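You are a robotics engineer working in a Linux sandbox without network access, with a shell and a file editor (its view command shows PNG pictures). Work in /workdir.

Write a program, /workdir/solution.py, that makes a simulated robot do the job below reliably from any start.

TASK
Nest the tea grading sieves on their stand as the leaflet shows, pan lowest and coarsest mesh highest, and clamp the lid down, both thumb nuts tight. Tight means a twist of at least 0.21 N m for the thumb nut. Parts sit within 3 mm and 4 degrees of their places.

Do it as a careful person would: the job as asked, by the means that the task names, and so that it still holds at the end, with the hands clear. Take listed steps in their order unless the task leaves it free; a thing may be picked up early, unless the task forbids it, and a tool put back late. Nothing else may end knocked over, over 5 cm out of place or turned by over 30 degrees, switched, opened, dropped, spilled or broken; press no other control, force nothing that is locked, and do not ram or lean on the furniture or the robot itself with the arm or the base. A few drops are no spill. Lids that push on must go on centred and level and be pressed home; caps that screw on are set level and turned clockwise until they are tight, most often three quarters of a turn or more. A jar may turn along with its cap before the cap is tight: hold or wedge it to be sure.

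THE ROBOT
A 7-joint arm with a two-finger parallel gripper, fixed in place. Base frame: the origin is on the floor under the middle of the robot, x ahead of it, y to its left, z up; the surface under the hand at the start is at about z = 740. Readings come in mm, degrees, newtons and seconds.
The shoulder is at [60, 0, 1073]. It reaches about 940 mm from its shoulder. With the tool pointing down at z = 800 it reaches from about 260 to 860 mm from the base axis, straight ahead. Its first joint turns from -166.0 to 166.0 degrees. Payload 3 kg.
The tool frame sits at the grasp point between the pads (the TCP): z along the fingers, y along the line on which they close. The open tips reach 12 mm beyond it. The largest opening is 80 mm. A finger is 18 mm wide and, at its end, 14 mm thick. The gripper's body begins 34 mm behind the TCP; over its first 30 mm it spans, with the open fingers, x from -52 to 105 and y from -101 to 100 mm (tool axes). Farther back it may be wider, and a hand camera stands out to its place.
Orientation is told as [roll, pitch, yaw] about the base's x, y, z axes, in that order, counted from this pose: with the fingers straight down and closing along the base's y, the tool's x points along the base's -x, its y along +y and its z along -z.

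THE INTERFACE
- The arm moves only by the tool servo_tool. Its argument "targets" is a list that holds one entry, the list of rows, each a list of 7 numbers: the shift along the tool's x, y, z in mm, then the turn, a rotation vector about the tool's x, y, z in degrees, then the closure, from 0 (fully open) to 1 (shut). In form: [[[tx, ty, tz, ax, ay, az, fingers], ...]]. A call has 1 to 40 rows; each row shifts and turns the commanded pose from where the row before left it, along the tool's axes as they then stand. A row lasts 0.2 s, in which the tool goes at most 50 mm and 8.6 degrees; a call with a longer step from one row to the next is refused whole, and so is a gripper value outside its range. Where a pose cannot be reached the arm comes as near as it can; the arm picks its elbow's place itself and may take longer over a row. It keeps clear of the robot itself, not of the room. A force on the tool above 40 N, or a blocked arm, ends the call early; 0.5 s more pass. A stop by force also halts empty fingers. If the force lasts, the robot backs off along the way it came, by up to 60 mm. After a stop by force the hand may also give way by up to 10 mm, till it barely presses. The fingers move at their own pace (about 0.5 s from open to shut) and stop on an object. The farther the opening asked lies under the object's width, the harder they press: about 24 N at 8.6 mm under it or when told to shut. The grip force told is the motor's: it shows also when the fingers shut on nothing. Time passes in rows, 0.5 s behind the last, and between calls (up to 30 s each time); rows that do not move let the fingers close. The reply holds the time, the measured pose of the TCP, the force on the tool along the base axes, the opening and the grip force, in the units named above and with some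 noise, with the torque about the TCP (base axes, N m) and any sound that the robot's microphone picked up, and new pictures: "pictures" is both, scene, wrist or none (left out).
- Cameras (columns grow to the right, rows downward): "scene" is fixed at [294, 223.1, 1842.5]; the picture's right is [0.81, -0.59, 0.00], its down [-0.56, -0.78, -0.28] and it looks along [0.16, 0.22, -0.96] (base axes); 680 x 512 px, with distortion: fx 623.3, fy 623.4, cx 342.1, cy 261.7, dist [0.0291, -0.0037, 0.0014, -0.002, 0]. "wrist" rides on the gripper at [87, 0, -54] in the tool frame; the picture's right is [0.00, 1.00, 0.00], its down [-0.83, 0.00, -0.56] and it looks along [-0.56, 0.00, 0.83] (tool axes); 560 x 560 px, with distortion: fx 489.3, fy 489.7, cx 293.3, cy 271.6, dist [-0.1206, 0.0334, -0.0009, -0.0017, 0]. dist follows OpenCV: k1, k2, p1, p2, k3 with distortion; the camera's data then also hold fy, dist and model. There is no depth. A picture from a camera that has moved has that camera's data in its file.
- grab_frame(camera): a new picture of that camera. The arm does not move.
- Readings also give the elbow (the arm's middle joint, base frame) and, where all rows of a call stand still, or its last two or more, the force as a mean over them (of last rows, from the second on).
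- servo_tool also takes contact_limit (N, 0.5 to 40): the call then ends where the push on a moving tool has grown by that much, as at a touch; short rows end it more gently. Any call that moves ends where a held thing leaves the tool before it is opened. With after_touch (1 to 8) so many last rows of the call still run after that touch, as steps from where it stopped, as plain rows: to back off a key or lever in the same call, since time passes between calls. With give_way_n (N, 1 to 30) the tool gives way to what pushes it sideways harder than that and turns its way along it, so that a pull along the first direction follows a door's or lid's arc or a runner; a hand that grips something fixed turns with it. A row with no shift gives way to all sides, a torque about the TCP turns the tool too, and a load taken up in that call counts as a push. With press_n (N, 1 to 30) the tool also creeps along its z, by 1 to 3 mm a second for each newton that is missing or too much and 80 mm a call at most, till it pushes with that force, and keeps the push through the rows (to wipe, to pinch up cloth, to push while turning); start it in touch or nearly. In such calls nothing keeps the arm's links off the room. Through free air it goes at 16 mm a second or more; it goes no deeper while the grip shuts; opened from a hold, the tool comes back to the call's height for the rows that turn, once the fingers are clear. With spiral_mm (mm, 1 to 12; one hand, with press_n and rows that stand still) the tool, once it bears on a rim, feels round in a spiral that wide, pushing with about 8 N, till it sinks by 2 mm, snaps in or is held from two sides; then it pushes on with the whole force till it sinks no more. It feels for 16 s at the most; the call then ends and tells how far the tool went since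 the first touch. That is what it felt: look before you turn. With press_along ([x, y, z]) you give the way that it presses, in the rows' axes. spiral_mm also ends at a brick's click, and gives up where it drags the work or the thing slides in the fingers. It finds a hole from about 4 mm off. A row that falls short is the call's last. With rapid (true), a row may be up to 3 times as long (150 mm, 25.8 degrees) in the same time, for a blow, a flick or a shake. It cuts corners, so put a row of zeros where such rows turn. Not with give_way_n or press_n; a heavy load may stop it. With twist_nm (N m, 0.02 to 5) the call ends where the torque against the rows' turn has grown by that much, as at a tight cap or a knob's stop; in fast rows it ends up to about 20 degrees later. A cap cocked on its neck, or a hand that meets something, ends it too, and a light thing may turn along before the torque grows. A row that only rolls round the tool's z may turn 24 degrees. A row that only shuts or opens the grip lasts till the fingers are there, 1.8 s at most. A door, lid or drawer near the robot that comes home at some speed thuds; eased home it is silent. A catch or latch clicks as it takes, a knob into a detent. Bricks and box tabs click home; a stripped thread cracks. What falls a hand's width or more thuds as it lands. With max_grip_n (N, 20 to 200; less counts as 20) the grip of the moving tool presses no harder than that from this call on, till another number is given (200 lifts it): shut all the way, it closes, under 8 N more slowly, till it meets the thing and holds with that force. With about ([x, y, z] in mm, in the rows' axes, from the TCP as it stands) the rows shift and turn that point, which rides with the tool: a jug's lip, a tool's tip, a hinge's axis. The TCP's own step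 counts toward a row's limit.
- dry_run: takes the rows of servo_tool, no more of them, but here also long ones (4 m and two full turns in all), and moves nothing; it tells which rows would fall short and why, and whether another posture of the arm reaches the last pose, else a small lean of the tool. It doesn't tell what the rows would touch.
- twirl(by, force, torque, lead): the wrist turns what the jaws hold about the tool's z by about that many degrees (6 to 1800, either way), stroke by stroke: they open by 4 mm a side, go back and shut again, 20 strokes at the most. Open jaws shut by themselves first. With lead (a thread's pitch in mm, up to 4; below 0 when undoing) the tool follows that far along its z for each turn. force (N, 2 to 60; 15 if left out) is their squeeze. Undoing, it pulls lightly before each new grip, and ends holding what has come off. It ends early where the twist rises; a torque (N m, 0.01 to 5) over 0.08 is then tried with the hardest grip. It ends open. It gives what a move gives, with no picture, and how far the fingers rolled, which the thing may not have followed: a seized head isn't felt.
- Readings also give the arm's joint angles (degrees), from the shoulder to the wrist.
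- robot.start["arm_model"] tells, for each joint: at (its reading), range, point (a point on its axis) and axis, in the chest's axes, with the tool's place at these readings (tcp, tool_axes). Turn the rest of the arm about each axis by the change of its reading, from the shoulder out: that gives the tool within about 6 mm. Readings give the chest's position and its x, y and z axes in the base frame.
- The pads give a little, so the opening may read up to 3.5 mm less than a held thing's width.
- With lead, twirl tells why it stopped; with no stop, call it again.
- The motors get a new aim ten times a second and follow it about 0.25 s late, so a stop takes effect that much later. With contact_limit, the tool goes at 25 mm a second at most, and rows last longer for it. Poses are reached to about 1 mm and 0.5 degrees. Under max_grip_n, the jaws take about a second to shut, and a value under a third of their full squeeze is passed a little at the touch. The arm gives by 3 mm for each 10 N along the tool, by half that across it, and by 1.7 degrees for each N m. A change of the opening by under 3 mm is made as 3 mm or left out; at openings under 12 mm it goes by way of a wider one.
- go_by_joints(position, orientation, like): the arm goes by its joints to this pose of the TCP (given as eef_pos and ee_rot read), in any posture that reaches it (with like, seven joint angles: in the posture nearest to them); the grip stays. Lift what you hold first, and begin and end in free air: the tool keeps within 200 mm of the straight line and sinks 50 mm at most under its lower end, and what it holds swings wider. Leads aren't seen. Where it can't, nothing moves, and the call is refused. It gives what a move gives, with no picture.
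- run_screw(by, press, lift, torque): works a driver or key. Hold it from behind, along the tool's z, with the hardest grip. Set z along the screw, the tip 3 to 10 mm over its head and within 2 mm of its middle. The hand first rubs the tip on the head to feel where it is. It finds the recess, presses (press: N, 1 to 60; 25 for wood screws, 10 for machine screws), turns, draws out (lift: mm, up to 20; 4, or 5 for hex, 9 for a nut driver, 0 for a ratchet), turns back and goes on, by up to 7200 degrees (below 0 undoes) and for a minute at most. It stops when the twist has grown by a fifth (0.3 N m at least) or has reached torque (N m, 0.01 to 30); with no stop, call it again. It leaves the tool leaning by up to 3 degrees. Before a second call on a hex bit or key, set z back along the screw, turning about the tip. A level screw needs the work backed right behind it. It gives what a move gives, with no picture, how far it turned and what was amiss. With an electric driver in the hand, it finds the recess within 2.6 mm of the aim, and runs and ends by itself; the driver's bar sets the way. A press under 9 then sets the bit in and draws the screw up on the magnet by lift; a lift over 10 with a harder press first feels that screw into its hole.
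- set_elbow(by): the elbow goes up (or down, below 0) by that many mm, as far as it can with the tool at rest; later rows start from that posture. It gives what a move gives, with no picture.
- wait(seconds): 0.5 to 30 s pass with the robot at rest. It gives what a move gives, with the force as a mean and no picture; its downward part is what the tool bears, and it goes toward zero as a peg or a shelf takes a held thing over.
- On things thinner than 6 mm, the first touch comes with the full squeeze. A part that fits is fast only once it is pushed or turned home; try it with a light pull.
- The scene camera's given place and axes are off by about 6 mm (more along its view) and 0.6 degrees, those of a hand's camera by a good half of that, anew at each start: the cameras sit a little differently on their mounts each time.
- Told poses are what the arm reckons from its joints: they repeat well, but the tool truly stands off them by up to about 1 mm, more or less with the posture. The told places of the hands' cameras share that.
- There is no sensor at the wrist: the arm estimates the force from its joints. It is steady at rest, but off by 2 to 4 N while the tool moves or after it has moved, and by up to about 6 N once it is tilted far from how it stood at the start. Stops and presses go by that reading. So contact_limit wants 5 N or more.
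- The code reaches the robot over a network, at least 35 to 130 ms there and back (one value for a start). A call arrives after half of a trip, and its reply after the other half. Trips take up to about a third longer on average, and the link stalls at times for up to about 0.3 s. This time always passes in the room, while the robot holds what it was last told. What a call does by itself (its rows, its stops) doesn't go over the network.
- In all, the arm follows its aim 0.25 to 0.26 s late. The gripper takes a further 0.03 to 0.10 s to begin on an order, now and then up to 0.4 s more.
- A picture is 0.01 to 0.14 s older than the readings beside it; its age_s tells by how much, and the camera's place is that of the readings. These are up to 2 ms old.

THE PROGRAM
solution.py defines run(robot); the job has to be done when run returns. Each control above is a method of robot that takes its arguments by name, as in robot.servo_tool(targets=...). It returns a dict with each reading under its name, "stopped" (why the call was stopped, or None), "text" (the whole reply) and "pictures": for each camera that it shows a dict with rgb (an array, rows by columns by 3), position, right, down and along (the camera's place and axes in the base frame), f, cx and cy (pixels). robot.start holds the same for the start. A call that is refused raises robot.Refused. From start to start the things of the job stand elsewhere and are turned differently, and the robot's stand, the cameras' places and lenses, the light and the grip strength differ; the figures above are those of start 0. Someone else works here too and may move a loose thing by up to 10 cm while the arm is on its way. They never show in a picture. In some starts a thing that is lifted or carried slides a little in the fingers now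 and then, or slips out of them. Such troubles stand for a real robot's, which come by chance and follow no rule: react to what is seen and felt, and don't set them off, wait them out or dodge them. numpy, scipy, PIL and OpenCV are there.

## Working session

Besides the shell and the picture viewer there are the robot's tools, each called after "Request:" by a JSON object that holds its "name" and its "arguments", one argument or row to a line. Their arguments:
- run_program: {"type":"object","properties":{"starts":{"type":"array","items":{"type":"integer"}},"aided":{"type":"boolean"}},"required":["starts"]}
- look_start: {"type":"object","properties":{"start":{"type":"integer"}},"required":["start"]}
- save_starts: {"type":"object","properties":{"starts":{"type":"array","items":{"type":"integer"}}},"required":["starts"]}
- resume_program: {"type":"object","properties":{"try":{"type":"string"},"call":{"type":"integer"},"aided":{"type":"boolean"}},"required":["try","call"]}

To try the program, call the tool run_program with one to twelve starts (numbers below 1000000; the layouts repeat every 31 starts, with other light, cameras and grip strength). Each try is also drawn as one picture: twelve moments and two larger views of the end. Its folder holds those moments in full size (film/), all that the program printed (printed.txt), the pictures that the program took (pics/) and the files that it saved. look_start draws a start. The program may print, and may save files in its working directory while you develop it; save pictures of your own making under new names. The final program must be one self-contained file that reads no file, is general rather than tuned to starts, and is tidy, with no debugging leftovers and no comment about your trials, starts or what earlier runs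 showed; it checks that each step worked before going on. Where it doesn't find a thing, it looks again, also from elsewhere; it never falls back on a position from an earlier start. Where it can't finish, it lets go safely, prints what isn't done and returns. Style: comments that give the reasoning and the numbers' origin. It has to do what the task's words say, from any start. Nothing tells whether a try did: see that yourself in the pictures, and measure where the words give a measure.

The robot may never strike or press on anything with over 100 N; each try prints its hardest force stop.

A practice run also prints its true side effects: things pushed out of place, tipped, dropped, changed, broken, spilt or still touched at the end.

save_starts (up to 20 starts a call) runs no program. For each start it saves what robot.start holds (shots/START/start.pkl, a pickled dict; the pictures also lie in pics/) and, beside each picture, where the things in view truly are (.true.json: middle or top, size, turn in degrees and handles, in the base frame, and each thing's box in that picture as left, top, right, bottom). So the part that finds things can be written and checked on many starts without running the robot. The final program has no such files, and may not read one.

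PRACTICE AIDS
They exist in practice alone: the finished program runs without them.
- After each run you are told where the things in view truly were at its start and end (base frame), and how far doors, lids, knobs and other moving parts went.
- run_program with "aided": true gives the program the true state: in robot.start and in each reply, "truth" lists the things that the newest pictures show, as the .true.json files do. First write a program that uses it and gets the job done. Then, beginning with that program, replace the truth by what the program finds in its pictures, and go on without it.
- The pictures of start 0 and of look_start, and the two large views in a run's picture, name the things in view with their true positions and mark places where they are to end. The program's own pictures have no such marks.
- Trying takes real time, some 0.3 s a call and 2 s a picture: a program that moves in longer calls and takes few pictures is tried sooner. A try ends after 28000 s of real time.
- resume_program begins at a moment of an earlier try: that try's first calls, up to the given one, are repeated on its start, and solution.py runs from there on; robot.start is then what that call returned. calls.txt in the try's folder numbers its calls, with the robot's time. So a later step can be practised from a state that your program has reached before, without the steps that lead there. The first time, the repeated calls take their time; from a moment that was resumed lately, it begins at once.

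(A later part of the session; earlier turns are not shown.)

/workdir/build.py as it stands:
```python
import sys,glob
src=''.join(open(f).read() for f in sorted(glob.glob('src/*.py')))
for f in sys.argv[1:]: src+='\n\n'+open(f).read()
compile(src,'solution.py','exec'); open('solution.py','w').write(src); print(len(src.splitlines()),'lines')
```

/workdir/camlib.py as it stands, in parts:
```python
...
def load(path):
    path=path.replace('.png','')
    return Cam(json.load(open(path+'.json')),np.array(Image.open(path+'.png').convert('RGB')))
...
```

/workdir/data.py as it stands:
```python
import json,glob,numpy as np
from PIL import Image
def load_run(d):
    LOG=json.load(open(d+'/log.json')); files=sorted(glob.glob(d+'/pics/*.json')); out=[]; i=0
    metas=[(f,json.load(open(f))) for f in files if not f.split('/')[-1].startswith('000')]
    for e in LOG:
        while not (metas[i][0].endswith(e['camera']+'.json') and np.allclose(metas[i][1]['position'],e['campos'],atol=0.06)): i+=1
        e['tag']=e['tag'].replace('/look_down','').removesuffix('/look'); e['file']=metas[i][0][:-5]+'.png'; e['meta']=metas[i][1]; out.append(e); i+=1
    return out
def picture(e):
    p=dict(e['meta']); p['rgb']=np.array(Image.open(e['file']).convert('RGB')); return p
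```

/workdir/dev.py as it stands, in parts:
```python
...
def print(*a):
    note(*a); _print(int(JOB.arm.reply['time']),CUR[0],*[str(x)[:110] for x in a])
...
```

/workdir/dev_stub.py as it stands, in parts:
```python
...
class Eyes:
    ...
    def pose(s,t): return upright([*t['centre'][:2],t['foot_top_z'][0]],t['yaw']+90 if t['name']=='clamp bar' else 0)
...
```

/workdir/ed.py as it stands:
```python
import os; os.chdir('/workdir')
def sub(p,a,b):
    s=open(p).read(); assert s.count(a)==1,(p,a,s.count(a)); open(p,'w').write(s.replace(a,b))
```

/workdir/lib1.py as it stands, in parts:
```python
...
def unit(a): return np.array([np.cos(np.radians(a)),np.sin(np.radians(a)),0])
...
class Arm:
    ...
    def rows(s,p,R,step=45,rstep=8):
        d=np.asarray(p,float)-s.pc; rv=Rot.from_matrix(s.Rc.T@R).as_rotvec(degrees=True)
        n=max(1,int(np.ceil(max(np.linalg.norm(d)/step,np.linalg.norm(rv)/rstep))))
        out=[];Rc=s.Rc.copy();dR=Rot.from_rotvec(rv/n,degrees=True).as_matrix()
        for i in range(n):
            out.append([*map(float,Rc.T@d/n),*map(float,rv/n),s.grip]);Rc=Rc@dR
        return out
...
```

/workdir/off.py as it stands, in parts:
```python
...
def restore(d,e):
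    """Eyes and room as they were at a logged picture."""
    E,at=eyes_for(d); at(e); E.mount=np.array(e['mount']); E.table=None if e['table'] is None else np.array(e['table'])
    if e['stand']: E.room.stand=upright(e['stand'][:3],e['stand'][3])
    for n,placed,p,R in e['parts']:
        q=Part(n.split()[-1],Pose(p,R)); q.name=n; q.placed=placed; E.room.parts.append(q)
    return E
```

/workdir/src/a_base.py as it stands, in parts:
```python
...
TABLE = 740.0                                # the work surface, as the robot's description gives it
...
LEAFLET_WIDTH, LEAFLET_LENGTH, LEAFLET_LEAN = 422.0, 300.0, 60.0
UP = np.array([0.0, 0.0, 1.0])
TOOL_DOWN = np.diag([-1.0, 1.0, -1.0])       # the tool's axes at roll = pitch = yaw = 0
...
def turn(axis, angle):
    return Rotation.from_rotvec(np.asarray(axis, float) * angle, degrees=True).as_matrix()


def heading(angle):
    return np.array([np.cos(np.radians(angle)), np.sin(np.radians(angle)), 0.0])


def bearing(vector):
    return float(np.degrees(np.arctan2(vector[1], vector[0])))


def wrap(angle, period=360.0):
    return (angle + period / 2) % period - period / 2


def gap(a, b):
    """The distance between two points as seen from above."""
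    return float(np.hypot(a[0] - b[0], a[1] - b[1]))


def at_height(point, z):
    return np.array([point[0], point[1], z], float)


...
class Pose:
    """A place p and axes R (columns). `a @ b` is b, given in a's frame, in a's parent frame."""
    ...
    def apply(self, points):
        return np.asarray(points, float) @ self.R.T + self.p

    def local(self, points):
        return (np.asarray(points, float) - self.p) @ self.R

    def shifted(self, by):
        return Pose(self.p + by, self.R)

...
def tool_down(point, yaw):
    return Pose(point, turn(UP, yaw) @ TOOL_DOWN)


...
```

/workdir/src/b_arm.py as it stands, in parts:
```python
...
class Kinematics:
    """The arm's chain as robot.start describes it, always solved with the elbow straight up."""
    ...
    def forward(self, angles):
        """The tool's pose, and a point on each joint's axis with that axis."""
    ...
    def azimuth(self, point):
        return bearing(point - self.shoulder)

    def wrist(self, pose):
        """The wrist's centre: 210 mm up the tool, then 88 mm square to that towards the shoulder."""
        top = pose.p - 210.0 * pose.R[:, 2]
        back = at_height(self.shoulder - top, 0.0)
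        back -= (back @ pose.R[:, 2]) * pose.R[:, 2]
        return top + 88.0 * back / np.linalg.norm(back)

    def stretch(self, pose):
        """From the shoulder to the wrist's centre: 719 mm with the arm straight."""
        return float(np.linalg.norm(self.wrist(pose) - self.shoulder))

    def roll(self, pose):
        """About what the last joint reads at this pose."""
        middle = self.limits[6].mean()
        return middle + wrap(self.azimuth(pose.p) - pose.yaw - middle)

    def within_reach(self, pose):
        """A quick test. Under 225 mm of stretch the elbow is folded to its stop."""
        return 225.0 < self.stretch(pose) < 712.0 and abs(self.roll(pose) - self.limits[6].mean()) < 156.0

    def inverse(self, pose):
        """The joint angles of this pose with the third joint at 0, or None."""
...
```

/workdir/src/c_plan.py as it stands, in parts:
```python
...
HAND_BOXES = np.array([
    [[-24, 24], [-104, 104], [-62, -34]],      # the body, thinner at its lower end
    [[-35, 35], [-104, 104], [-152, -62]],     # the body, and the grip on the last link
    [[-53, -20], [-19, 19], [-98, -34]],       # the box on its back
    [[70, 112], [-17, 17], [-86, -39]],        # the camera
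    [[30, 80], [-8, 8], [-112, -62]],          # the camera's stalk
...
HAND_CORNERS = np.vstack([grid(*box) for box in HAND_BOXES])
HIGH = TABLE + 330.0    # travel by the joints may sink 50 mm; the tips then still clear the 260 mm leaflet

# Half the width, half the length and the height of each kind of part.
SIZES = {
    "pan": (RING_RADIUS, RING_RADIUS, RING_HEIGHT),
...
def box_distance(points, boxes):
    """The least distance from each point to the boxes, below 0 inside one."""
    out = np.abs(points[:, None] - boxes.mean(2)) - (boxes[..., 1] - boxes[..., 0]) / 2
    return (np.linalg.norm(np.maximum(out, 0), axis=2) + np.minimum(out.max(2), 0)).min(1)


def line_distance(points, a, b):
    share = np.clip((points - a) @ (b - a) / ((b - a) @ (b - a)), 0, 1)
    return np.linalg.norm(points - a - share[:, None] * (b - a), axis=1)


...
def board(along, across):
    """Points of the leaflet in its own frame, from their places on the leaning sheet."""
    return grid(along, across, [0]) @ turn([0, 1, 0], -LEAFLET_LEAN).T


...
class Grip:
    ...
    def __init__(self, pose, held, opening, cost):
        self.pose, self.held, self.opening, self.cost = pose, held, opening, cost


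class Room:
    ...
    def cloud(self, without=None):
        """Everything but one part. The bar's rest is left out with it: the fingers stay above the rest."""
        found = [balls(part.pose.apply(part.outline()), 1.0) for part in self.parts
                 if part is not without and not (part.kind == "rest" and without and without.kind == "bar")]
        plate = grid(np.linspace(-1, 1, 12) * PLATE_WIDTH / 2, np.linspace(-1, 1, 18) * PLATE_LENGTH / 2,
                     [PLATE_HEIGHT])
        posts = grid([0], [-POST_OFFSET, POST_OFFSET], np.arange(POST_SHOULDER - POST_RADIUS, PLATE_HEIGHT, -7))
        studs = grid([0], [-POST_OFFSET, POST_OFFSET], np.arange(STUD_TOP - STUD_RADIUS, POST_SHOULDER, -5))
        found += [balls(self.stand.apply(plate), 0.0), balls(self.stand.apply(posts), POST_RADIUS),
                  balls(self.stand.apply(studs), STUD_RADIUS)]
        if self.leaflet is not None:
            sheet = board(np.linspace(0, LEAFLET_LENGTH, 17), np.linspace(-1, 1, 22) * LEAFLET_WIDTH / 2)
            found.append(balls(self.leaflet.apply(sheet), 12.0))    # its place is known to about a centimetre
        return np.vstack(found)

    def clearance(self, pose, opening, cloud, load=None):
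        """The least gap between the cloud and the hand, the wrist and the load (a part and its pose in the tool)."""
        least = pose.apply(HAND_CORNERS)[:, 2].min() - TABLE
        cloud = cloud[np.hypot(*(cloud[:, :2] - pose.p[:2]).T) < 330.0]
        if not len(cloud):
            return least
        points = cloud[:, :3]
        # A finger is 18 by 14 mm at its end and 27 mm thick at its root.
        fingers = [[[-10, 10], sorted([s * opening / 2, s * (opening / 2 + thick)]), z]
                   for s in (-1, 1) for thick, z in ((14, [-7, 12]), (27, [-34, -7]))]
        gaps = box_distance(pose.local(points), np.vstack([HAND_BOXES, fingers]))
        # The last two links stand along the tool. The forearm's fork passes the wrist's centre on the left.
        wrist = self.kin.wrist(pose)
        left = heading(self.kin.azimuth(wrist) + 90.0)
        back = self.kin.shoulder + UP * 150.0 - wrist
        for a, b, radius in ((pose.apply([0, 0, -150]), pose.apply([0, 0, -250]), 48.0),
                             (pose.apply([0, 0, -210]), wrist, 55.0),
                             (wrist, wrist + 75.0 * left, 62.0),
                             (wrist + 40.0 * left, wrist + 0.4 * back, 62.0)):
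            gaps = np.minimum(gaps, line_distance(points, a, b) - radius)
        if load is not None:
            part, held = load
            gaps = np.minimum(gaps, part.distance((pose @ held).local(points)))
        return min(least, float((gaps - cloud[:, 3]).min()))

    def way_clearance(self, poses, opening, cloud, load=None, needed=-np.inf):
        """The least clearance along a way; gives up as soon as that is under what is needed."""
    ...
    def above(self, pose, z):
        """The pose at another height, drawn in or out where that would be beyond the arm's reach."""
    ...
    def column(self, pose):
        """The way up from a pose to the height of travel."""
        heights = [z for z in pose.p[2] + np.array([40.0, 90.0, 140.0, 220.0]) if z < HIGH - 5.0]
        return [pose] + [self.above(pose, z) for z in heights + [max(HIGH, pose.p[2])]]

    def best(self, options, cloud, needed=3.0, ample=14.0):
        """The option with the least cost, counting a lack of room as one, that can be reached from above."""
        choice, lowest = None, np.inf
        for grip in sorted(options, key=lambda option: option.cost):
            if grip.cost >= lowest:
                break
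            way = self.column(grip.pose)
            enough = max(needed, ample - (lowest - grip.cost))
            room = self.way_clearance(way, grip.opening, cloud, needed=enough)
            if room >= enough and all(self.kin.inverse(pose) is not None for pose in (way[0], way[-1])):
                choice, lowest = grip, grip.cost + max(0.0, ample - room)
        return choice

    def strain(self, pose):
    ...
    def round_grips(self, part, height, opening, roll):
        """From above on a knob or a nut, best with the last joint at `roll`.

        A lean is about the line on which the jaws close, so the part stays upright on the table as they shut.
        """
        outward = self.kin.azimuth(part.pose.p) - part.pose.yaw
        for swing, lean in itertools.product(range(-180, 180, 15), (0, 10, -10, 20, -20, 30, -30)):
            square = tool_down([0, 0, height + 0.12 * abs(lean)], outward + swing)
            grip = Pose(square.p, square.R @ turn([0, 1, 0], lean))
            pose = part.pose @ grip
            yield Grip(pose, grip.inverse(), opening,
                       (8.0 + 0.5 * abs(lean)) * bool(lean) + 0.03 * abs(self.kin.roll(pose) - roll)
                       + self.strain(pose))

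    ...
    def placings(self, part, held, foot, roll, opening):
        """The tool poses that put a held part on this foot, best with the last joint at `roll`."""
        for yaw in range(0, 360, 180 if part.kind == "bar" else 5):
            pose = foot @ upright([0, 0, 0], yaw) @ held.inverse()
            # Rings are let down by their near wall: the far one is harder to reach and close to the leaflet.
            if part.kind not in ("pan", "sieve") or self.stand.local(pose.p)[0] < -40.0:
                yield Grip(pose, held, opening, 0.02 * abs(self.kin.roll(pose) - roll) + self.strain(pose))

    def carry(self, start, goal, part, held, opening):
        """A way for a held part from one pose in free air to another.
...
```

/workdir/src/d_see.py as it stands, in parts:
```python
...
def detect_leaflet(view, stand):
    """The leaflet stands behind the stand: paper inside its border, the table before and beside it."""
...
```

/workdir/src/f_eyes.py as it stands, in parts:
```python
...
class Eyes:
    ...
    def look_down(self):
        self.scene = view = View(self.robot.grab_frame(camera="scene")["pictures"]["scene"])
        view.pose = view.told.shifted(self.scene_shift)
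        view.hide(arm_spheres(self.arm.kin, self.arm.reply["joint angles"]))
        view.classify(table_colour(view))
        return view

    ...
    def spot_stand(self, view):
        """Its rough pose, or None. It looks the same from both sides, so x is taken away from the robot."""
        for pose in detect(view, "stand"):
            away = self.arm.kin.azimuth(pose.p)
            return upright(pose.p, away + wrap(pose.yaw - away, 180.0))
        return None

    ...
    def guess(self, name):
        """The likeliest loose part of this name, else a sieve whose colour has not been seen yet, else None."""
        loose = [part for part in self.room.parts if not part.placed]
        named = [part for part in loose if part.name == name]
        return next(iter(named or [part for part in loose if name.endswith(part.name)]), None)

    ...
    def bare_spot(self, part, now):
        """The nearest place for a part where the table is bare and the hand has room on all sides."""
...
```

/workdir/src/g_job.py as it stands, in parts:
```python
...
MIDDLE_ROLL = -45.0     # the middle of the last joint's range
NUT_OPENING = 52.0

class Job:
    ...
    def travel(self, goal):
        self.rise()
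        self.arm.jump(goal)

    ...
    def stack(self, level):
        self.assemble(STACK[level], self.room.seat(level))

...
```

```bash
cd /workdir && cat > dbg.py <<'E'
def run(robot):
    s=robot.start; print(s['text'].replace('\n',' | '))
    R=Rotation.from_euler("xyz", s["ee_rot"], degrees=True).as_matrix() @ TOOL_DOWN
    v=R.T@np.array([0,0,17.5])
    r=robot.servo_tool(targets=[[[*map(float,v),0,0,0,0.35]]*4]); print(r['text'].replace('\n',' | '))
    r=robot.wait(seconds=0.5); print(r['text'].replace('\n',' | '))
E
python build.py dbg.py
```

```text
1549 lines
```

Request:
{"name": "resume_program", "arguments": {
  "try": "014_start50",
  "call": 276
}}

```text
start 50: the program ran to its end; ended at 476 s after 2 calls; force stops 0; side effects: none; picture: runs/015_start50/film.png
truly, at the start (base frame, mm): sieve stand middle [602.0, 144.0, 849.0], turned -86.0 degrees; brass pan middle [749.0, -212.0, 756.0], turned -95.0 degrees; blue sieve middle [635.0, 386.0, 756.0], turned -176.0 degrees; green sieve middle [337.0, 47.0, 756.0], turned 85.0 degrees; yellow sieve middle [646.0, 564.0, 756.0], turned 128.0 degrees; orange sieve middle [563.0, -87.0, 756.0], turned -65.0 degrees; red sieve middle [417.0, 329.0, 756.0], turned 95.0 degrees; sieve lid middle [439.0, 558.0, 753.0], turned 54.0 degrees; clamp bar middle [446.0, 107.0, 758.0], turned -102.0 degrees; thumb nut middle [348.0, -100.0, 748.0], turned 75.0 degrees; thumb nut middle [651.0, -267.0, 748.0], turned 26.0 degrees; bar rest middle [446.0, 107.0, 746.0], turned -102.0 degrees
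truly, at the end (base frame, mm): sieve stand middle [602.0, 144.0, 849.0], turned -86.0 degrees; brass pan middle [603.0, 144.0, 772.0], turned -66.0 degrees; blue sieve middle [603.0, 145.0, 796.0], turned 157.0 degrees; green sieve middle [603.0, 145.0, 820.0], turned -60.0 degrees; yellow sieve middle [603.0, 145.0, 844.0], turned 91.0 degrees; orange sieve middle [603.0, 145.0, 868.0], turned -41.0 degrees; red sieve middle [603.0, 145.0, 892.0], turned 63.0 degrees; sieve lid middle [603.0, 145.0, 913.0], turned 13.0 degrees; clamp bar middle [603.0, 145.0, 933.0], turned -86.0 degrees; thumb nut middle [608.0, 64.0, 954.0], turned 98.0 degrees; thumb nut middle [597.0, 224.0, 954.0], turned 79.0 degrees; bar rest middle [446.0, 107.0, 746.0], turned -102.0 degrees; leaflet middle [889.0, 122.0, 873.0], turned -84.0 degrees
time: 473.4 | eef_pos: [596.6, 224.0, 960.8] | ee_rot: [-0.1, -0.6, 65.3] | wrist_force: [-0.9, 0.2, 0.6] | mean force: [-0.75, -0.11, 0.42] | moment: [0.14, -0.08, -0.05] | width: 51.7 | finger_force: 0.0 | joint angles: [3.7, 13.7, 19.5, 119.0, -5.6, 47.7, -38.9] | elbow: [208.0, 36.9, 1362.1] | joints allow a turn about the tool's z of: [160.0, -200.0] | chest position: [0.1, -0.1, 1073.0] | chest axes: [[1.0, 0.0, 0.0], [0.0, 1.0, 0.0], [0.0, 0.0, 1.0]]
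time: 474.7 | eef_pos: [591.3, 229.7, 1026.3] | ee_rot: [0.3, -0.4, 65.8] | wrist_force: [0.4, -0.3, -1.0] | moment: [0.18, -0.04, -0.22] | width: 51.7 | finger_force: 0.1 | joint angles: [3.6, 8.2, 20.4, 115.6, -2.8, 56.7, -40.5] | elbow: [180.1, 36.0, 1375.1] | joints allow a turn about the tool's z of: [160.0, -170.0] | chest position: [0.1, -0.1, 1073.0] | chest axes: [[1.0, 0.0, 0.0], [0.0, 1.0, 0.0], [0.0, 0.0, 1.0]]
time: 475.8 | eef_pos: [591.3, 229.7, 1026.2] | ee_rot: [0.3, -0.3, 65.8] | wrist_force: [0.4, 0.1, -0.8] | mean force: [0.42, 0.14, -0.79] | moment: [0.08, -0.04, -0.22] | width: 51.7 | finger_force: 0.0 | joint angles: [3.6, 8.2, 20.4, 115.5, -2.9, 56.8, -40.5] | elbow: [180.1, 36.0, 1375.1] | chest position: [0.1, -0.1, 1073.0] | chest axes: [[1.0, 0.0, 0.0], [0.0, 1.0, 0.0], [0.0, 0.0, 1.0]]
```

```bash
cd /workdir && for s in 47 50 51; do grep -A3 "STOP.*first touch" runs/014_start$s/detail.txt | grep -v locate | sed -E 's/\| (joint angles|elbow|chest [a-z]+|finger_force|moment):[^|]*//g' | cut -c1-330; python - <<E
import json
for e in json.load(open('/workdir/runs/014_start$s/log.json')):
    if e['tag'].endswith('assemble/look') and e['part'] in ('nut','pan'): print('   after',e['time'],e['p'])
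E
done
cat > dbg.py <<'E'
def show(r): print({k:r.get(k) for k in('time','eef_pos','ee_rot','wrist_force','width','joint angles','stopped')})
def run(robot):
    s=robot.start; show(s)
    R=Rotation.from_euler("xyz", s["ee_rot"], degrees=True).as_matrix() @ TOOL_DOWN
    r=robot.go_by_joints(position=s['eef_pos'],orientation=s['ee_rot'],like=s['joint angles']); show(r)
    v=R.T@np.array([0,0,17.5])
    r=robot.servo_tool(targets=[[[0,0,0,0,0,0,0.35]]*2]); show(r)
    r=robot.servo_tool(targets=[[[*map(float,v),0,0,0,0.35]]*4]); show(r)
E
python build.py dbg.py
```

```text
  375.8   STOP time: 375.8 | eef_pos: [716.2, 324.1, 960.8] | ee_rot: [0.1, -0.5, 70.1] | wrist_force: [-0.5, 2.2, 1.0] | mean force: [-1.9, 0.13, 4.13] | width: 31.3 | joints allow a turn about the tool's z of: [170.0, -180.0] | the tool went since the first touch: [-1.0, -0.5, -13.8] | stopped in row 5: it sank and bears again
  376.9 released at [716.2 324.1 960.8]
  378.3   pic 64 fit_nut/assemble/look
--
  416.8   STOP time: 416.8 | eef_pos: [608.3, 442.6, 961.3] | ee_rot: [0.0, -0.5, 85.9] | wrist_force: [0.4, 1.8, 0.6] | mean force: [-1.12, -0.43, 3.58] | width: 29.2 | joints allow a turn about the tool's z of: [170.0, -180.0] | the tool went since the first touch: [-0.4, -0.1, -13.1] | stopped in row 5: it sank and bears agai
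  417.9 released at [608.3 442.6 961.3]
  419.2   pic 70 fit_nut/assemble/look
   after 91.1 [624.6, 349.5, 912.8]
   after 378.3 [716.4, 324.5, 1030.7]
   after 419.2 [608.4, 442.4, 1030.6]
  412.3   STOP time: 412.3 | eef_pos: [607.7, 64.5, 960.8] | ee_rot: [0.0, -0.9, 48.5] | wrist_force: [-0.2, 0.1, -0.3] | mean force: [-1.09, -1.0, 5.59] | width: 31.2 | joints allow a turn about the tool's z of: [160.0, -170.0] | the tool went since the first touch: [0.1, 0.1, -0.2] | stopped in row 5: it sank and bears again, 
  413.5 released at [607.7  64.5 960.7]
  414.8   pic 64 fit_nut/assemble/look
--
  471.4   STOP time: 471.4 | eef_pos: [596.7, 223.9, 960.8] | ee_rot: [-0.1, -0.6, 65.3] | wrist_force: [10.3, -11.5, 7.6] | mean force: [0.38, -0.39, 7.6] | width: 30.4 | joints allow a turn about the tool's z of: [160.0, -200.0] | the tool went since the first touch: [-0.4, -0.4, -0.4] 
  473.4 released at [596.8 223.9 960.9]
  474.7 Trouble: the arm fell short of a pose
  477.4   pic 70 look_at/look
   after 97.5 [553.6, 133.5, 910.4]
   after 414.8 [607.5, 64.7, 1030.8]
  102.5   STOP time: 102.5 | eef_pos: [541.5, 455.8, 783.1] | ee_rot: [-1.9, -0.7, 136.3] | wrist_force: [1.4, 2.4, -1.2] | mean force: [-0.31, 0.5, 5.19] | width: 3.2 | joints allow a turn about the tool's z of: [240.0, -140.0] | the tool went since the first touch: [-1.3, -2.7, -2.7] | stopped in row 5: it sank and bears again
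  103.8 released at [541.5 455.8 783.1]
  105.6   pic 16 stack/assemble/look
--
  453.5   STOP time: 453.5 | eef_pos: [633.4, 436.8, 960.7] | ee_rot: [-0.2, -1.0, 84.5] | wrist_force: [1.4, 3.9, -0.7] | mean force: [-1.47, 0.27, 6.55] | width: 29.2 | joints allow a turn about the tool's z of: [180.0, -180.0] | the tool went since the first touch: [-0.2, -1.4, -0.3] | stopped in row 5: it sank and bears agai
  454.7 released at [633.5 436.8 960.7]
  456.1   pic 68 fit_nut/assemble/look
--
  528.3   STOP time: 528.3 | eef_pos: [520.3, 551.7, 965.0] | ee_rot: [-0.1, -0.2, 97.0] | wrist_force: [1.1, -0.4, 1.4] | mean force: [-1.02, 0.26, 6.81] | width: 29.2 | joints allow a turn about the tool's z of: [170.0, -180.0] | the tool went since the first touch: [-1.3, -0.5, -13.9] | stopped in row 5: it sank and bears aga
  529.5 released at [520.3 551.7 965. ]
  530.9   pic 78 fit_nut/assemble/look
   after 105.6 [541.1, 454.8, 913.3]
   after 456.1 [633.5, 436.4, 1031.1]
   after 530.9 [520.0, 551.7, 1034.9]
1551 lines
```

Request:
{"name": "resume_program", "arguments": {
  "try": "014_start50",
  "call": 275
}}

```text
start 50: the program ran to its end; ended at 475 s after 3 calls; force stops 0; side effects: none; picture: runs/016_start50/film.png
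truly, at the start (base frame, mm): sieve stand middle [602.0, 144.0, 849.0], turned -86.0 degrees; brass pan middle [749.0, -212.0, 756.0], turned -95.0 degrees; blue sieve middle [635.0, 386.0, 756.0], turned -176.0 degrees; green sieve middle [337.0, 47.0, 756.0], turned 85.0 degrees; yellow sieve middle [646.0, 564.0, 756.0], turned 128.0 degrees; orange sieve middle [563.0, -87.0, 756.0], turned -65.0 degrees; red sieve middle [417.0, 329.0, 756.0], turned 95.0 degrees; sieve lid middle [439.0, 558.0, 753.0], turned 54.0 degrees; clamp bar middle [446.0, 107.0, 758.0], turned -102.0 degrees; thumb nut middle [348.0, -100.0, 748.0], turned 75.0 degrees; thumb nut middle [651.0, -267.0, 748.0], turned 26.0 degrees; bar rest middle [446.0, 107.0, 746.0], turned -102.0 degrees
truly, at the end (base frame, mm): sieve stand middle [602.0, 144.0, 849.0], turned -86.0 degrees; brass pan middle [603.0, 144.0, 772.0], turned -66.0 degrees; blue sieve middle [603.0, 145.0, 796.0], turned 157.0 degrees; green sieve middle [603.0, 145.0, 820.0], turned -60.0 degrees; yellow sieve middle [603.0, 145.0, 844.0], turned 91.0 degrees; orange sieve middle [603.0, 145.0, 868.0], turned -41.0 degrees; red sieve middle [603.0, 145.0, 892.0], turned 63.0 degrees; sieve lid middle [603.0, 145.0, 913.0], turned 13.0 degrees; clamp bar middle [603.0, 145.0, 933.0], turned -86.0 degrees; thumb nut middle [608.0, 64.0, 954.0], turned 98.0 degrees; thumb nut middle [597.0, 224.0, 954.0], turned 79.0 degrees; bar rest middle [446.0, 107.0, 746.0], turned -102.0 degrees; leaflet middle [889.0, 122.0, 873.0], turned -84.0 degrees
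{'time': 471.4, 'eef_pos': [596.5, 224.0, 960.7], 'ee_rot': [-0.1, -0.6, 65.3], 'wrist_force': [10.3, -11.5, 7.6], 'width': 30.4, 'joint angles': [3.8, 13.7, 19.5, 119.0, -5.7, 47.7, -38.8], 'stopped': None}
{'time': 472.1, 'eef_pos': [596.6, 224.0, 960.7], 'ee_rot': [-0.1, -0.6, 65.2], 'wrist_force': [-0.5, -1.4, 0.5], 'width': 30.4, 'joint angles': [3.8, 13.7, 19.4, 119.0, -5.6, 47.7, -38.8], 'stopped': None}
{'time': 473.3, 'eef_pos': [596.6, 224.0, 960.8], 'ee_rot': [-0.1, -0.6, 65.2], 'wrist_force': [-0.8, -0.2, 0.7], 'width': 52.4, 'joint angles': [3.8, 13.7, 19.4, 119.0, -5.6, 47.7, -38.8], 'stopped': None}
{'time': 474.6, 'eef_pos': [596.2, 224.5, 1030.7], 'ee_rot': [-0.1, -0.7, 65.2], 'wrist_force': [0.8, 0.0, -0.1], 'width': 52.4, 'joint angles': [3.2, 8.1, 20.1, 115.1, -2.8, 56.7, -40.6], 'stopped': None}
```

```bash
cd /workdir && python - <<'E'
from ed import sub
sub('src/b_arm.py','''        """The wrist's centre: 210 mm up the tool, then 88 mm square to that towards the shoulder."""
        top = pose.p - 210.0 * pose.R[:, 2]
        back = at_height(self.shoulder - top, 0.0)
        back -= (back @ pose.R[:, 2]) * pose.R[:, 2]
        return top + 88.0 * back / np.linalg.norm(back)

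    def stretch(self, pose):
        """From the shoulder to the wrist's centre: 719 mm with the arm straight."""
        return float(np.linalg.norm(self.wrist(pose) - self.shoulder))
''','''        """The wrist's centre, and the way from there along the forearm.

        The centre lies 210 mm up the tool, then 88 mm square to that towards the elbow. The elbow is 327 mm
        from the shoulder and 393 mm from the wrist, and the forearm's axis passes it 12 degrees higher.
        """
        top, axis = pose.p - 210.0 * pose.R[:, 2], pose.R[:, 2]
        forearm = unit(at_height(self.shoulder - top, 0.0))
        for _ in range(2):
            back = self.shoulder - top - 88.0 * unit(forearm - (forearm @ axis) * axis)
            length = np.linalg.norm(back)
            rise = np.arccos(np.clip((length ** 2 + 393.0 ** 2 - 327.0 ** 2) / (2 * length * 393.0), -1, 1)) + np.radians(12.0)
            forearm = np.cos(rise) * back / length + np.sin(rise) * unit(UP - back[2] * back / length ** 2)
            if abs(axis[2]) > 0.999:
                break
        return self.shoulder - back, forearm

    def stretch(self, pose):
        """From the shoulder to the wrist's centre: 719 mm with the arm straight."""
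        return float(np.linalg.norm(self.wrist(pose)[0] - self.shoulder))
''')
sub('src/a_base.py','''def heading(angle):''','''def unit(vector):
    return vector / np.linalg.norm(vector)


def heading(angle):''')
sub('src/c_plan.py','''        wrist = self.kin.wrist(pose)
        left = heading(self.kin.azimuth(wrist) + 90.0)
        back = self.kin.shoulder + UP * 150.0 - wrist
        for a, b, radius in ((pose.apply([0, 0, -150]), pose.apply([0, 0, -250]), 48.0),
                             (pose.apply([0, 0, -210]), wrist, 55.0),
                             (wrist, wrist + 75.0 * left, 62.0),
                             (wrist + 40.0 * left, wrist + 0.4 * back, 62.0)):
''','''        wrist, forearm = self.kin.wrist(pose)
        left = unit(np.cross(pose.R[:, 2], wrist - pose.p))
        for a, b, radius in ((pose.apply([0, 0, -150]), pose.apply([0, 0, -250]), 48.0),
                             (pose.apply([0, 0, -210]), wrist, 55.0),
                             (wrist, wrist + 75.0 * left, 62.0),
                             (wrist + 75.0 * left, wrist + 260.0 * forearm, 62.0)):
''')
sub('src/c_plan.py','''(0, 10, -10, 20, -20, 30, -30)):
            square = tool_down([0, 0, height + 0.12 * abs(lean)], outward + swing)''','''range(-40, 41, 10)):
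            # A leaning finger's corner hangs up to 3 mm lower than its end.
            square = tool_down([0, 0, height + 0.09 * abs(lean)], outward + swing)''')
E
cat > t_wrist.py <<'E'
from off import *
st=pickle.load(open('shots/0/start.pkl','rb')); kin=Kinematics(st); rng=np.random.default_rng(0); rows=[]
for i in range(400):
    r=rng.uniform(300,900); az=rng.uniform(-60,80); lean=rng.choice([0,10,20,30,40]); p=at_height(kin.shoulder+r*heading(az),rng.uniform(755,1070)); t=tool_down(p,az+rng.uniform(-90,170)); pose=Pose(p,turn(heading(rng.uniform(0,360)),lean)@t.R)
    if not kin.within_reach(pose): continue
    q=kin.inverse(pose)
    if q is None: rows.append((lean,kin.stretch(pose),np.nan,np.nan,np.nan,np.nan)); continue
    _,P,A=kin.forward(q); w,f=kin.wrist(pose); left=unit(np.cross(pose.R[:,2],w-pose.p))
    t=np.linalg.lstsq(np.c_[A[4],-A[5]],P[5]-P[4],rcond=None)[0]; W=P[4]+t[0]*A[4]
    rows.append((lean,kin.stretch(pose),np.linalg.norm(W-w),np.degrees(np.arccos(abs(A[4]@f))),np.degrees(np.arccos(min(1,abs(A[5]@left)))),abs(wrap(q[6]-kin.roll(pose)))))
a=np.array(rows)
for l in (0,10,20,30,40):
    for lo,hi in((0,450),(450,720)):
        b=a[(a[:,0]==l)&(a[:,1]>lo)&(a[:,1]<=hi)]; print(l,lo,len(b),'noIK',np.isnan(b[:,2]).sum(),'median',np.nanmedian(b[:,2:],0),'max',np.nanmax(b[:,2:],0))
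E
python t_wrist.py
cat > t_17.py <<'E'
from off import *
d='runs/014_start48'; L=load_run(d); E=restore(d,L[-1]); room=E.room; e0=restore(d,L[0]); e0.look_down(); e0.scene.pose=e0.scene.told.shifted(room.stand.p-e0.spot_stand(e0.scene).p); room.leaflet=detect_leaflet(e0.scene,room.stand)
print(room.stand.local(room.leaflet.p),room.leaflet.yaw-room.stand.yaw)
nut=E.guess('nut'); cloud=room.cloud(nut); print(nut.pose.p); res=[]; t0=time.time()
for g in room.round_grips(nut,16,52,-45):
    c=room.way_clearance(room.column(g.pose),52,cloud,needed=-12)
    if c>-12: res.append((c,g))
for c,g in sorted(res,key=lambda x:-x[0])[:12]: print(round(c,1),'lean',round(g.pose.tilt),'dir',round(wrap(bearing(-g.pose.R[:,2])-room.stand.yaw)),'cam',round(g.pose.R[2,0],2),'roll',round(room.kin.roll(g.pose)),'stretch',round(room.kin.stretch(g.pose)),room.kin.inverse(g.pose))
print(time.time()-t0)
E
python t_17.py
```

```text
0 0 30 noIK 0 median [3.03 0.59 0.01 0.01] max [3.26 0.74 0.02 0.02]
0 450 25 noIK 0 median [3.03 0.41 0.   0.  ] max [3.13 0.51 0.01 0.01]
10 0 27 noIK 1 median [ 4.13  0.71  1.73 11.02] max [176.03  22.55  78.7   76.56]
10 450 44 noIK 0 median [3.19 0.43 0.59 6.78] max [ 4.24  0.59  1.97 14.86]
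20 0 26 noIK 1 median [ 6.85  1.03  3.97 23.45] max [ 72.78   8.53  48.72 123.12]
20 450 41 noIK 0 median [ 3.88  0.52  1.62 14.59] max [58.6   7.95 38.74 61.95]
30 0 23 noIK 1 median [11.79  1.74  7.39 46.47] max [ 70.17   7.81  46.96 104.03]
30 450 51 noIK 0 median [ 4.42  0.64  2.04 18.94] max [95.44 13.74 65.58 82.36]
40 0 15 noIK 4 median [15.36  1.93  9.82 39.26] max [ 57.18   6.33  37.93 109.34]
40 450 39 noIK 5 median [ 6.73  0.97  3.92 22.48] max [130.06  21.    84.82 111.43]
[182. -96.   0.] 2.0
[686.54 473.01 739.99]
-7.2 lean 40 dir -113 cam 0.64 roll 105 stretch 697 [29.94 70.35  0.   56.36 48.6  58.08 69.33]
1.1222524642944336
```

```bash
cd /workdir && cat >> t_17.py <<'E'
def parts(pose,opening=52):
    out={}
    for cn,c in (('leaf',cloud[cloud[:,3]==12]),('rest',cloud[cloud[:,3]!=12])):
        points=c[:,:3]; w,f=room.kin.wrist(pose); left=unit(np.cross(pose.R[:,2],w-pose.p))
        fingers=[[[-10,10],sorted([s*opening/2,s*(opening/2+t)]),z] for s in(-1,1) for t,z in((14,[-7,12]),(27,[-34,-7]))]
        out[cn+' hand']=(box_distance(pose.local(points),np.vstack([HAND_BOXES,fingers]))-c[:,3]).min()
        for n,a,b,r in(('l7',pose.apply([0,0,-150]),pose.apply([0,0,-250]),48),('l6',pose.apply([0,0,-210]),w,55),('w',w,w+75*left,62),('fore',w+75*left,w+260*f,62)):
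            out[cn+' '+n]=(line_distance(points,a,b)-r-c[:,3]).min()
    out['table']=pose.apply(HAND_CORNERS)[:,2].min()-TABLE
    return out
res=[]; outward=room.kin.azimuth(nut.pose.p)
for swing,lean in itertools.product(range(-180,180,5),range(-65,66,5)):
    sq=tool_down(nut.pose.p+UP*(16+.06*abs(lean)),outward+swing); pose=Pose(sq.p,sq.R@turn([0,1,0],lean))
    if room.kin.stretch(pose)>716: continue
    o=parts(pose); res.append((min(o.values()),swing,lean,pose,o))
for c,sw,l,pose,o in sorted(res,key=lambda x:-x[0])[:14]: print(round(c,1),sw,l,'dir',round(wrap(bearing(-pose.R[:,2])-room.stand.yaw)),round(room.kin.stretch(pose)),round(room.kin.roll(pose)),{k:round(v) for k,v in o.items() if v<12},room.kin.inverse(pose),round(room.way_clearance(room.column(pose),52,cloud),1))
E
python t_17.py | tail -14
```

```text
0.2 -115 50 dir -123 685 115 {'leaf hand': 1, 'rest hand': 1, 'rest w': 7, 'rest fore': 5, 'table': 0} [29.49 67.36  0.   64.58 66.06 53.08 62.55] -inf
-3.4 -110 45 dir -118 691 110 {'leaf hand': -3, 'rest hand': 4, 'rest w': 2, 'rest fore': -2, 'table': 5} [29.65 68.79  0.   60.66 57.02 55.35 66.35] -10.5
-3.9 -120 50 dir -128 679 120 {'leaf hand': 8, 'rest hand': -4, 'rest l6': 5, 'rest w': -3, 'rest fore': 1, 'table': 0} [30.41 65.38  0.   68.43 70.18 48.37 62.4 ] -inf
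-4.6 -120 55 dir -128 680 120 {'leaf hand': 8, 'rest hand': -4, 'rest w': 9, 'table': -5} [29.45 66.15  0.   68.11 75.72 51.39 57.92] -inf
-4.6 -115 55 dir -123 687 115 {'leaf hand': 0, 'rest hand': 1, 'table': -5} [28.52 68.36  0.   63.93 71.17 56.08 58.74] -inf
-5.4 -110 50 dir -118 693 110 {'leaf hand': -5, 'rest hand': 3, 'rest fore': 9, 'table': 0} [28.67 69.86  0.   59.76 62.15 58.06 62.75] -10.5
-6.6 -115 45 dir -123 684 115 {'leaf hand': 1, 'rest hand': 1, 'rest l6': 5, 'rest w': -7, 'rest fore': -6, 'table': 5} [30.44 66.56  0.   65.07 60.46 50.46 66.88] -inf
-6.8 -105 45 dir -113 700 105 {'leaf hand': -7, 'rest hand': 1, 'rest w': 10, 'rest fore': 2, 'table': 5} [28.94 71.69  0.   55.04 53.69 60.59 65.98] -6.9
-7.3 -105 50 dir -113 702 105 {'leaf hand': -7, 'rest hand': 0, 'table': 0} [27.93 73.12  0.   53.56 58.42 63.44 63.11] -7.3
-7.6 -105 55 dir -113 705 105 {'leaf hand': -8, 'rest hand': 0, 'table': -5} [26.92 74.87  0.   51.7  62.82 66.56 60.72] -7.6
-8.0 -105 40 dir -113 698 105 {'leaf hand': -6, 'rest hand': 1, 'rest w': -3, 'rest fore': -8, 'table': 10} [29.94 70.52  0.   56.21 48.62 58.06 69.3 ] -8.0
-8.3 -110 55 dir -118 696 110 {'leaf hand': -8, 'rest hand': 2, 'table': -5} [27.68 71.16  0.   58.64 66.88 61.09 59.61] -10.5
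-9.2 -125 55 dir -133 674 125 {'rest hand': -9, 'rest l6': 5, 'rest w': -2, 'rest fore': 10, 'table': -5} [30.46 64.39  0.   71.43 80.54 46.91 57.06] -inf
-9.3 -125 60 dir -133 674 125 {'rest hand': -9, 'rest w': 11, 'table': -9} [29.48 65.21  0.   71.18 85.85 50.4  52.6 ] -inf
```

```bash
cd /workdir && python - <<'E'
from ed import sub
sub('src/c_plan.py','''    def best(self, options, cloud, needed=3.0, ample=14.0):
        """The option with the least cost, counting a lack of room as one, that can be reached from above."""
        choice, lowest = None, np.inf
        for grip in sorted(options, key=lambda option: option.cost):
            if grip.cost >= lowest:
                break
            way = self.column(grip.pose)
            enough = max(needed, ample - (lowest - grip.cost))
            room = self.way_clearance(way, grip.opening, cloud, needed=enough)
            if room >= enough and all(self.kin.inverse(pose) is not None for pose in (way[0], way[-1])):
                choice, lowest = grip, grip.cost + max(0.0, ample - room)
        return choice
''','''    def best(self, options, cloud, needed=-2.0, ample=14.0):
        """The option with the least cost, counting a lack of room as one, that can be reached from above.

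        The boxes and balls are a few mm larger than what they stand for, so at a pinch they may just overlap.
        """
        choice, lowest = None, np.inf
        for grip in sorted(options, key=lambda option: option.cost):
            if grip.cost >= lowest:
                break
            enough = max(needed, ample - (lowest - grip.cost))
            if self.way_clearance([grip.pose], grip.opening, cloud) < enough:
                continue
            way = self.column(grip.pose)
            grip.room = self.way_clearance(way, grip.opening, cloud, needed=enough)
            cost = grip.cost + max(0.0, ample - grip.room) + 6.0 * max(0.0, TIGHT - grip.room)
            if (grip.room >= enough and cost < lowest
                    and all(self.kin.inverse(pose) is not None for pose in (way[0], way[-1]))):
                choice, lowest = grip, cost
        return choice
''')
sub('src/c_plan.py','''        self.pose, self.held, self.opening, self.cost = pose, held, opening, cost
''','''        self.pose, self.held, self.opening, self.cost = pose, held, opening, cost
        self.room = None        # the least clearance on the way down to it, once that is worked out
''')
sub('src/c_plan.py','''
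# Half the width, half''','''TIGHT = 3.0             # with less clearance than this, the hand goes by touch

# Half the width, half''')
sub('src/c_plan.py','''itertools.product(range(-180, 180, 15), range(-40, 41, 10)):
            # A leaning finger's corner hangs up to 3 mm lower than its end.
            square = tool_down([0, 0, height + 0.09 * abs(lean)], outward + swing)''','''itertools.product(range(-180, 180, 5), (0, 10, -10, 20, -20, 30, -30, 40, 45, 50)):
            # A leaning finger's corner hangs up to 3 mm lower than its end.
            square = tool_down([0, 0, height + 0.09 * abs(lean)], outward + swing)''')
sub('src/c_plan.py','''12.0))    # its place is known to about a centimetre''','''8.0))    # its place is known to about that much''')
sub('src/c_plan.py','''board(np.linspace(0, LEAFLET_LENGTH, 17), np.linspace(-1, 1, 22) * LEAFLET_WIDTH / 2)''','''board(np.linspace(0, LEAFLET_LENGTH, 21), np.linspace(-1, 1, 29) * LEAFLET_WIDTH / 2)''')
sub('src/g_job.py','NUT_OPENING = 52.0','NUT_OPENING = 44.0')
E
cat > t_17.py <<'E'
from off import *
d='runs/014_start48'; L=load_run(d); E=restore(d,L[-1]); room=E.room; e0=restore(d,L[0]); e0.look_down(); e0.scene.pose=e0.scene.told.shifted(room.stand.p-e0.spot_stand(e0.scene).p); room.leaflet=detect_leaflet(e0.scene,room.stand)
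nut=E.guess('nut'); cloud=room.cloud(nut); t0=time.time(); E.scene=e0.scene
for dx in (0,-6,6,-12):
    l0=room.leaflet; room.leaflet=l0.shifted(room.stand.R[:,0]*dx); cloud=room.cloud(nut); room.leaflet=l0
    g=room.best(room.round_grips(nut,16,44,-45),cloud)
    if g is None: print(dx,None); continue
    print(dx,round(g.room,1),'lean',round(g.pose.tilt),'dir',round(wrap(bearing(-g.pose.R[:,2])-room.stand.yaw)),'cam',round(g.pose.R[2,0],2),'roll',round(room.kin.roll(g.pose)),'stretch',round(room.kin.stretch(g.pose)),room.kin.inverse(g.pose),time.time()-t0)
    if dx==0: G=g
g=G; cloud=room.cloud(nut)
for p in room.column(g.pose): print(p.p,room.clearance(p,44,cloud),room.kin.inverse(p))
start=room.above(g.pose,g.pose.p[2]+44); foot=E.bare_spot(nut,start@g.held); print(room.stand.local(foot.p),time.time()-t0)
h=room.best(room.placings(nut,g.held,foot.shifted(UP*24),room.kin.roll(start),44),cloud); print(h.room,room.kin.inverse(h.pose))
for p in room.carry(start,h.pose,nut,g.held,30): print(room.stand.local(p.p),round(p.tilt),room.clearance(p,30,cloud),room.kin.inverse(p))
print(time.time()-t0)
E
python t_17.py
```

```text
0 None
-6 None
6 None
-12 NoneTraceback (most recent call last):
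  File "/workdir/t_17.py", line 10, in <module>
    g=G; cloud=room.cloud(nut)
      ^
NameError: name 'G' is not defined. Did you mean: 'g'?
```

```bash
cd /workdir && cat > t_17b.py <<'E'
from off import *
d='runs/014_start48'; L=load_run(d); E=restore(d,L[-1]); room=E.room; e0=restore(d,L[0]); e0.look_down(); e0.scene.pose=e0.scene.told.shifted(room.stand.p-e0.spot_stand(e0.scene).p); room.leaflet=detect_leaflet(e0.scene,room.stand)
nut=E.guess('nut'); cloud=room.cloud(nut)
def parts(pose,opening=44):
    out={}
    for cn,c in (('leaf',cloud[cloud[:,3]==8]),('rest',cloud[cloud[:,3]!=8])):
        points=c[:,:3]; w,f=room.kin.wrist(pose); left=unit(np.cross(pose.R[:,2],w-pose.p))
        fingers=[[[-10,10],sorted([s*opening/2,s*(opening/2+t)]),z] for s in(-1,1) for t,z in((14,[-7,12]),(27,[-34,-7]))]
        for i,b in enumerate(np.vstack([HAND_BOXES,fingers])): out[cn+f' box{i}']=(box_distance(pose.local(points),b[None])-c[:,3]).min()
        for n,a,b,r in(('l7',pose.apply([0,0,-150]),pose.apply([0,0,-250]),48),('l6',pose.apply([0,0,-210]),w,55),('w',w,w+75*left,62),('fore',w+75*left,w+260*f,62)):
            out[cn+' '+n]=(line_distance(points,a,b)-r-c[:,3]).min()
    out['table']=pose.apply(HAND_CORNERS)[:,2].min()-TABLE
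    return out
res=[]; outward=room.kin.azimuth(nut.pose.p)
for swing,lean in itertools.product(range(-180,180,5),(-50,-45,-40,40,45,50)):
    sq=tool_down(nut.pose.p+UP*(16+.09*abs(lean)),outward+swing); pose=Pose(sq.p,sq.R@turn([0,1,0],lean))
    if room.kin.stretch(pose)>712: continue
    o=parts(pose); res.append((min(o.values()),swing,lean,pose,o))
for c,sw,l,pose,o in sorted(res,key=lambda x:-x[0])[:6]:
    print(round(c,1),sw,l,round(room.kin.stretch(pose)),round(room.kin.roll(pose)),{k:round(v) for k,v in o.items() if v<8})
    for p in room.column(pose)[1:]: print('      ',round(p.p[2]),round(gap(p.p,pose.p)),round(room.kin.roll(p)),room.kin.within_reach(p),room.kin.inverse(p) is not None,{k:round(v) for k,v in parts(p).items() if v<8})
E
python t_17b.py
```

```text
0.7 -115 50 685 115 {'leaf box0': 5, 'rest box0': 1, 'rest box1': 1, 'rest box6': 6, 'rest w': 7, 'rest fore': 6, 'table': 2}
       800 0 115 False True {'rest box0': 1, 'rest box1': 1}
       850 0 115 False True {'rest box0': 1, 'rest box1': -11}
       900 0 115 False True {'rest box0': -9, 'rest box1': -9}
       980 0 115 False True {}
       1070 0 115 False True {}
-0.9 -110 45 691 110 {'leaf box0': -1, 'rest box0': 4, 'rest box1': 4, 'rest box6': 5, 'rest w': 2, 'rest fore': -1, 'table': 7}
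       800 0 110 True True {'rest box0': 4, 'rest box1': 4}
       850 0 110 True True {'rest box0': 4, 'rest box1': -11}
       900 0 110 True True {'rest box0': -11, 'rest box1': -5}
       980 0 110 True True {}
       1070 0 110 True True {}
-1.2 -110 50 693 110 {'leaf box0': -1, 'rest box0': 4, 'rest box1': 4, 'rest box6': 4, 'table': 2}
       800 0 110 True True {'rest box0': 4, 'rest box1': 4}
       850 0 110 True True {'rest box0': 4, 'rest box1': -6}
       900 0 110 True True {'rest box0': -10, 'rest box1': -5}
       980 0 110 True True {}
       1070 0 110 True True {}
-3.9 -120 50 678 120 {'rest box0': -4, 'rest box1': -4, 'rest box6': 6, 'rest l6': 4, 'rest w': -3, 'rest fore': 2, 'table': 2}
       800 0 120 False True {'rest box0': -4, 'rest box1': -4, 'rest w': 2}
       850 0 120 False True {'rest box0': -4, 'rest box1': -16}
       900 0 120 False True {'rest box0': -6, 'rest box1': -13}
       980 0 120 False True {}
       1070 0 120 False True {}
-4.7 -105 45 700 105 {'leaf box0': -5, 'rest box0': 7, 'rest box1': 7, 'rest box6': 3, 'rest fore': 3, 'table': 7}
       800 0 105 True True {'rest box0': 7, 'rest box1': 7}
       850 0 105 True True {'rest box0': 7, 'rest box1': -7}
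       900 0 105 True True {'rest box0': -7, 'rest box1': -1}
       980 0 105 True True {}
       1070 0 105 True True {}
-4.7 -105 50 702 105 {'leaf box0': -5, 'leaf box1': 7, 'rest box0': 7, 'rest box1': 7, 'rest box6': 3, 'table': 2}
       800 0 105 True True {'rest box0': 7, 'rest box1': 7}
       850 0 105 True True {'rest box0': 7, 'rest box1': -1}
       900 0 105 True True {'rest box0': -7, 'rest box1': -1}
       980 0 105 True True {}
       1070 0 105 True True {}
```

```bash
cd /workdir && python - <<'E'
from ed import sub
sub('src/c_plan.py','''        """The way up from a pose to the height of travel."""
        heights = [z for z in pose.p[2] + np.array([40.0, 90.0, 140.0, 220.0]) if z < HIGH - 5.0]
        return [pose] + [self.above(pose, z) for z in heights + [max(HIGH, pose.p[2])]]
''','''        """The way up from a pose to the height of travel. A tool that leans far backs out from under the stack."""
        heights = [z for z in pose.p[2] + np.array([40.0, 90.0, 140.0, 220.0]) if z < HIGH - 5.0]
        back = at_height(-pose.R[:, 2], 0.0) * (pose.tilt > 25.0)
        return [pose] + [self.above(pose.shifted(back * np.clip(z - pose.p[2] - 40.0, 0.0, 100.0)), z)
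                         for z in heights + [max(HIGH, pose.p[2])]]
''')
E
python t_17.py
```

```text
0 -0.9 lean 45 dir -118 cam 0.71 roll 110 stretch 691 [29.65 68.59  0.   60.82 57.   55.37 66.38] 0.7082479000091553
-6 None
6 1.7 lean 50 dir -118 cam 0.77 roll 110 stretch 693 [28.67 69.64  0.   59.96 62.13 58.08 62.78] 2.1404707431793213
-12 None
[686.54 473.01 760.04] -0.9289697936494221 [29.65 68.59  0.   60.82 57.   55.37 66.38]
[686.54 473.01 800.04] 4.398755243993179 [29.55 63.18  0.   64.9  56.2  56.17 67.69]
[696.91 439.21 850.04] 5.4812245772285575 [26.58 55.86  0.   70.61 54.42 59.02 67.65]
[707.28 405.41 900.04] 23.18604223445678 [23.49 49.88  0.   73.78 52.23 62.73 68.5 ]
[707.28 405.41 980.04] 59.050703101289095 [23.04 43.49  0.   73.64 49.75 67.12 73.83]
[ 707.28  405.41 1070.  ] 115.20349244348417 [22.43 39.    0.   69.   47.22 73.64 80.68]
[ -60.   -314.43    0.  ] 2.781533718109131
30.614971157455557 [ 6.97 52.85  0.   84.39 50.66 64.2  47.95]Traceback (most recent call last):
  File "/workdir/t_17.py", line 14, in <module>
    for p in room.carry(start,h.pose,nut,g.held,30): print(room.stand.local(p.p),round(p.tilt),room.clearance(p,30,cloud),room.kin.inverse(p))
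             ~~~~~~~~~~^^^^^^^^^^^^^^^^^^^^^^^^^^^^
  File "<string>", line 606, in carry
off.Trouble: there is no free way for the nut
```

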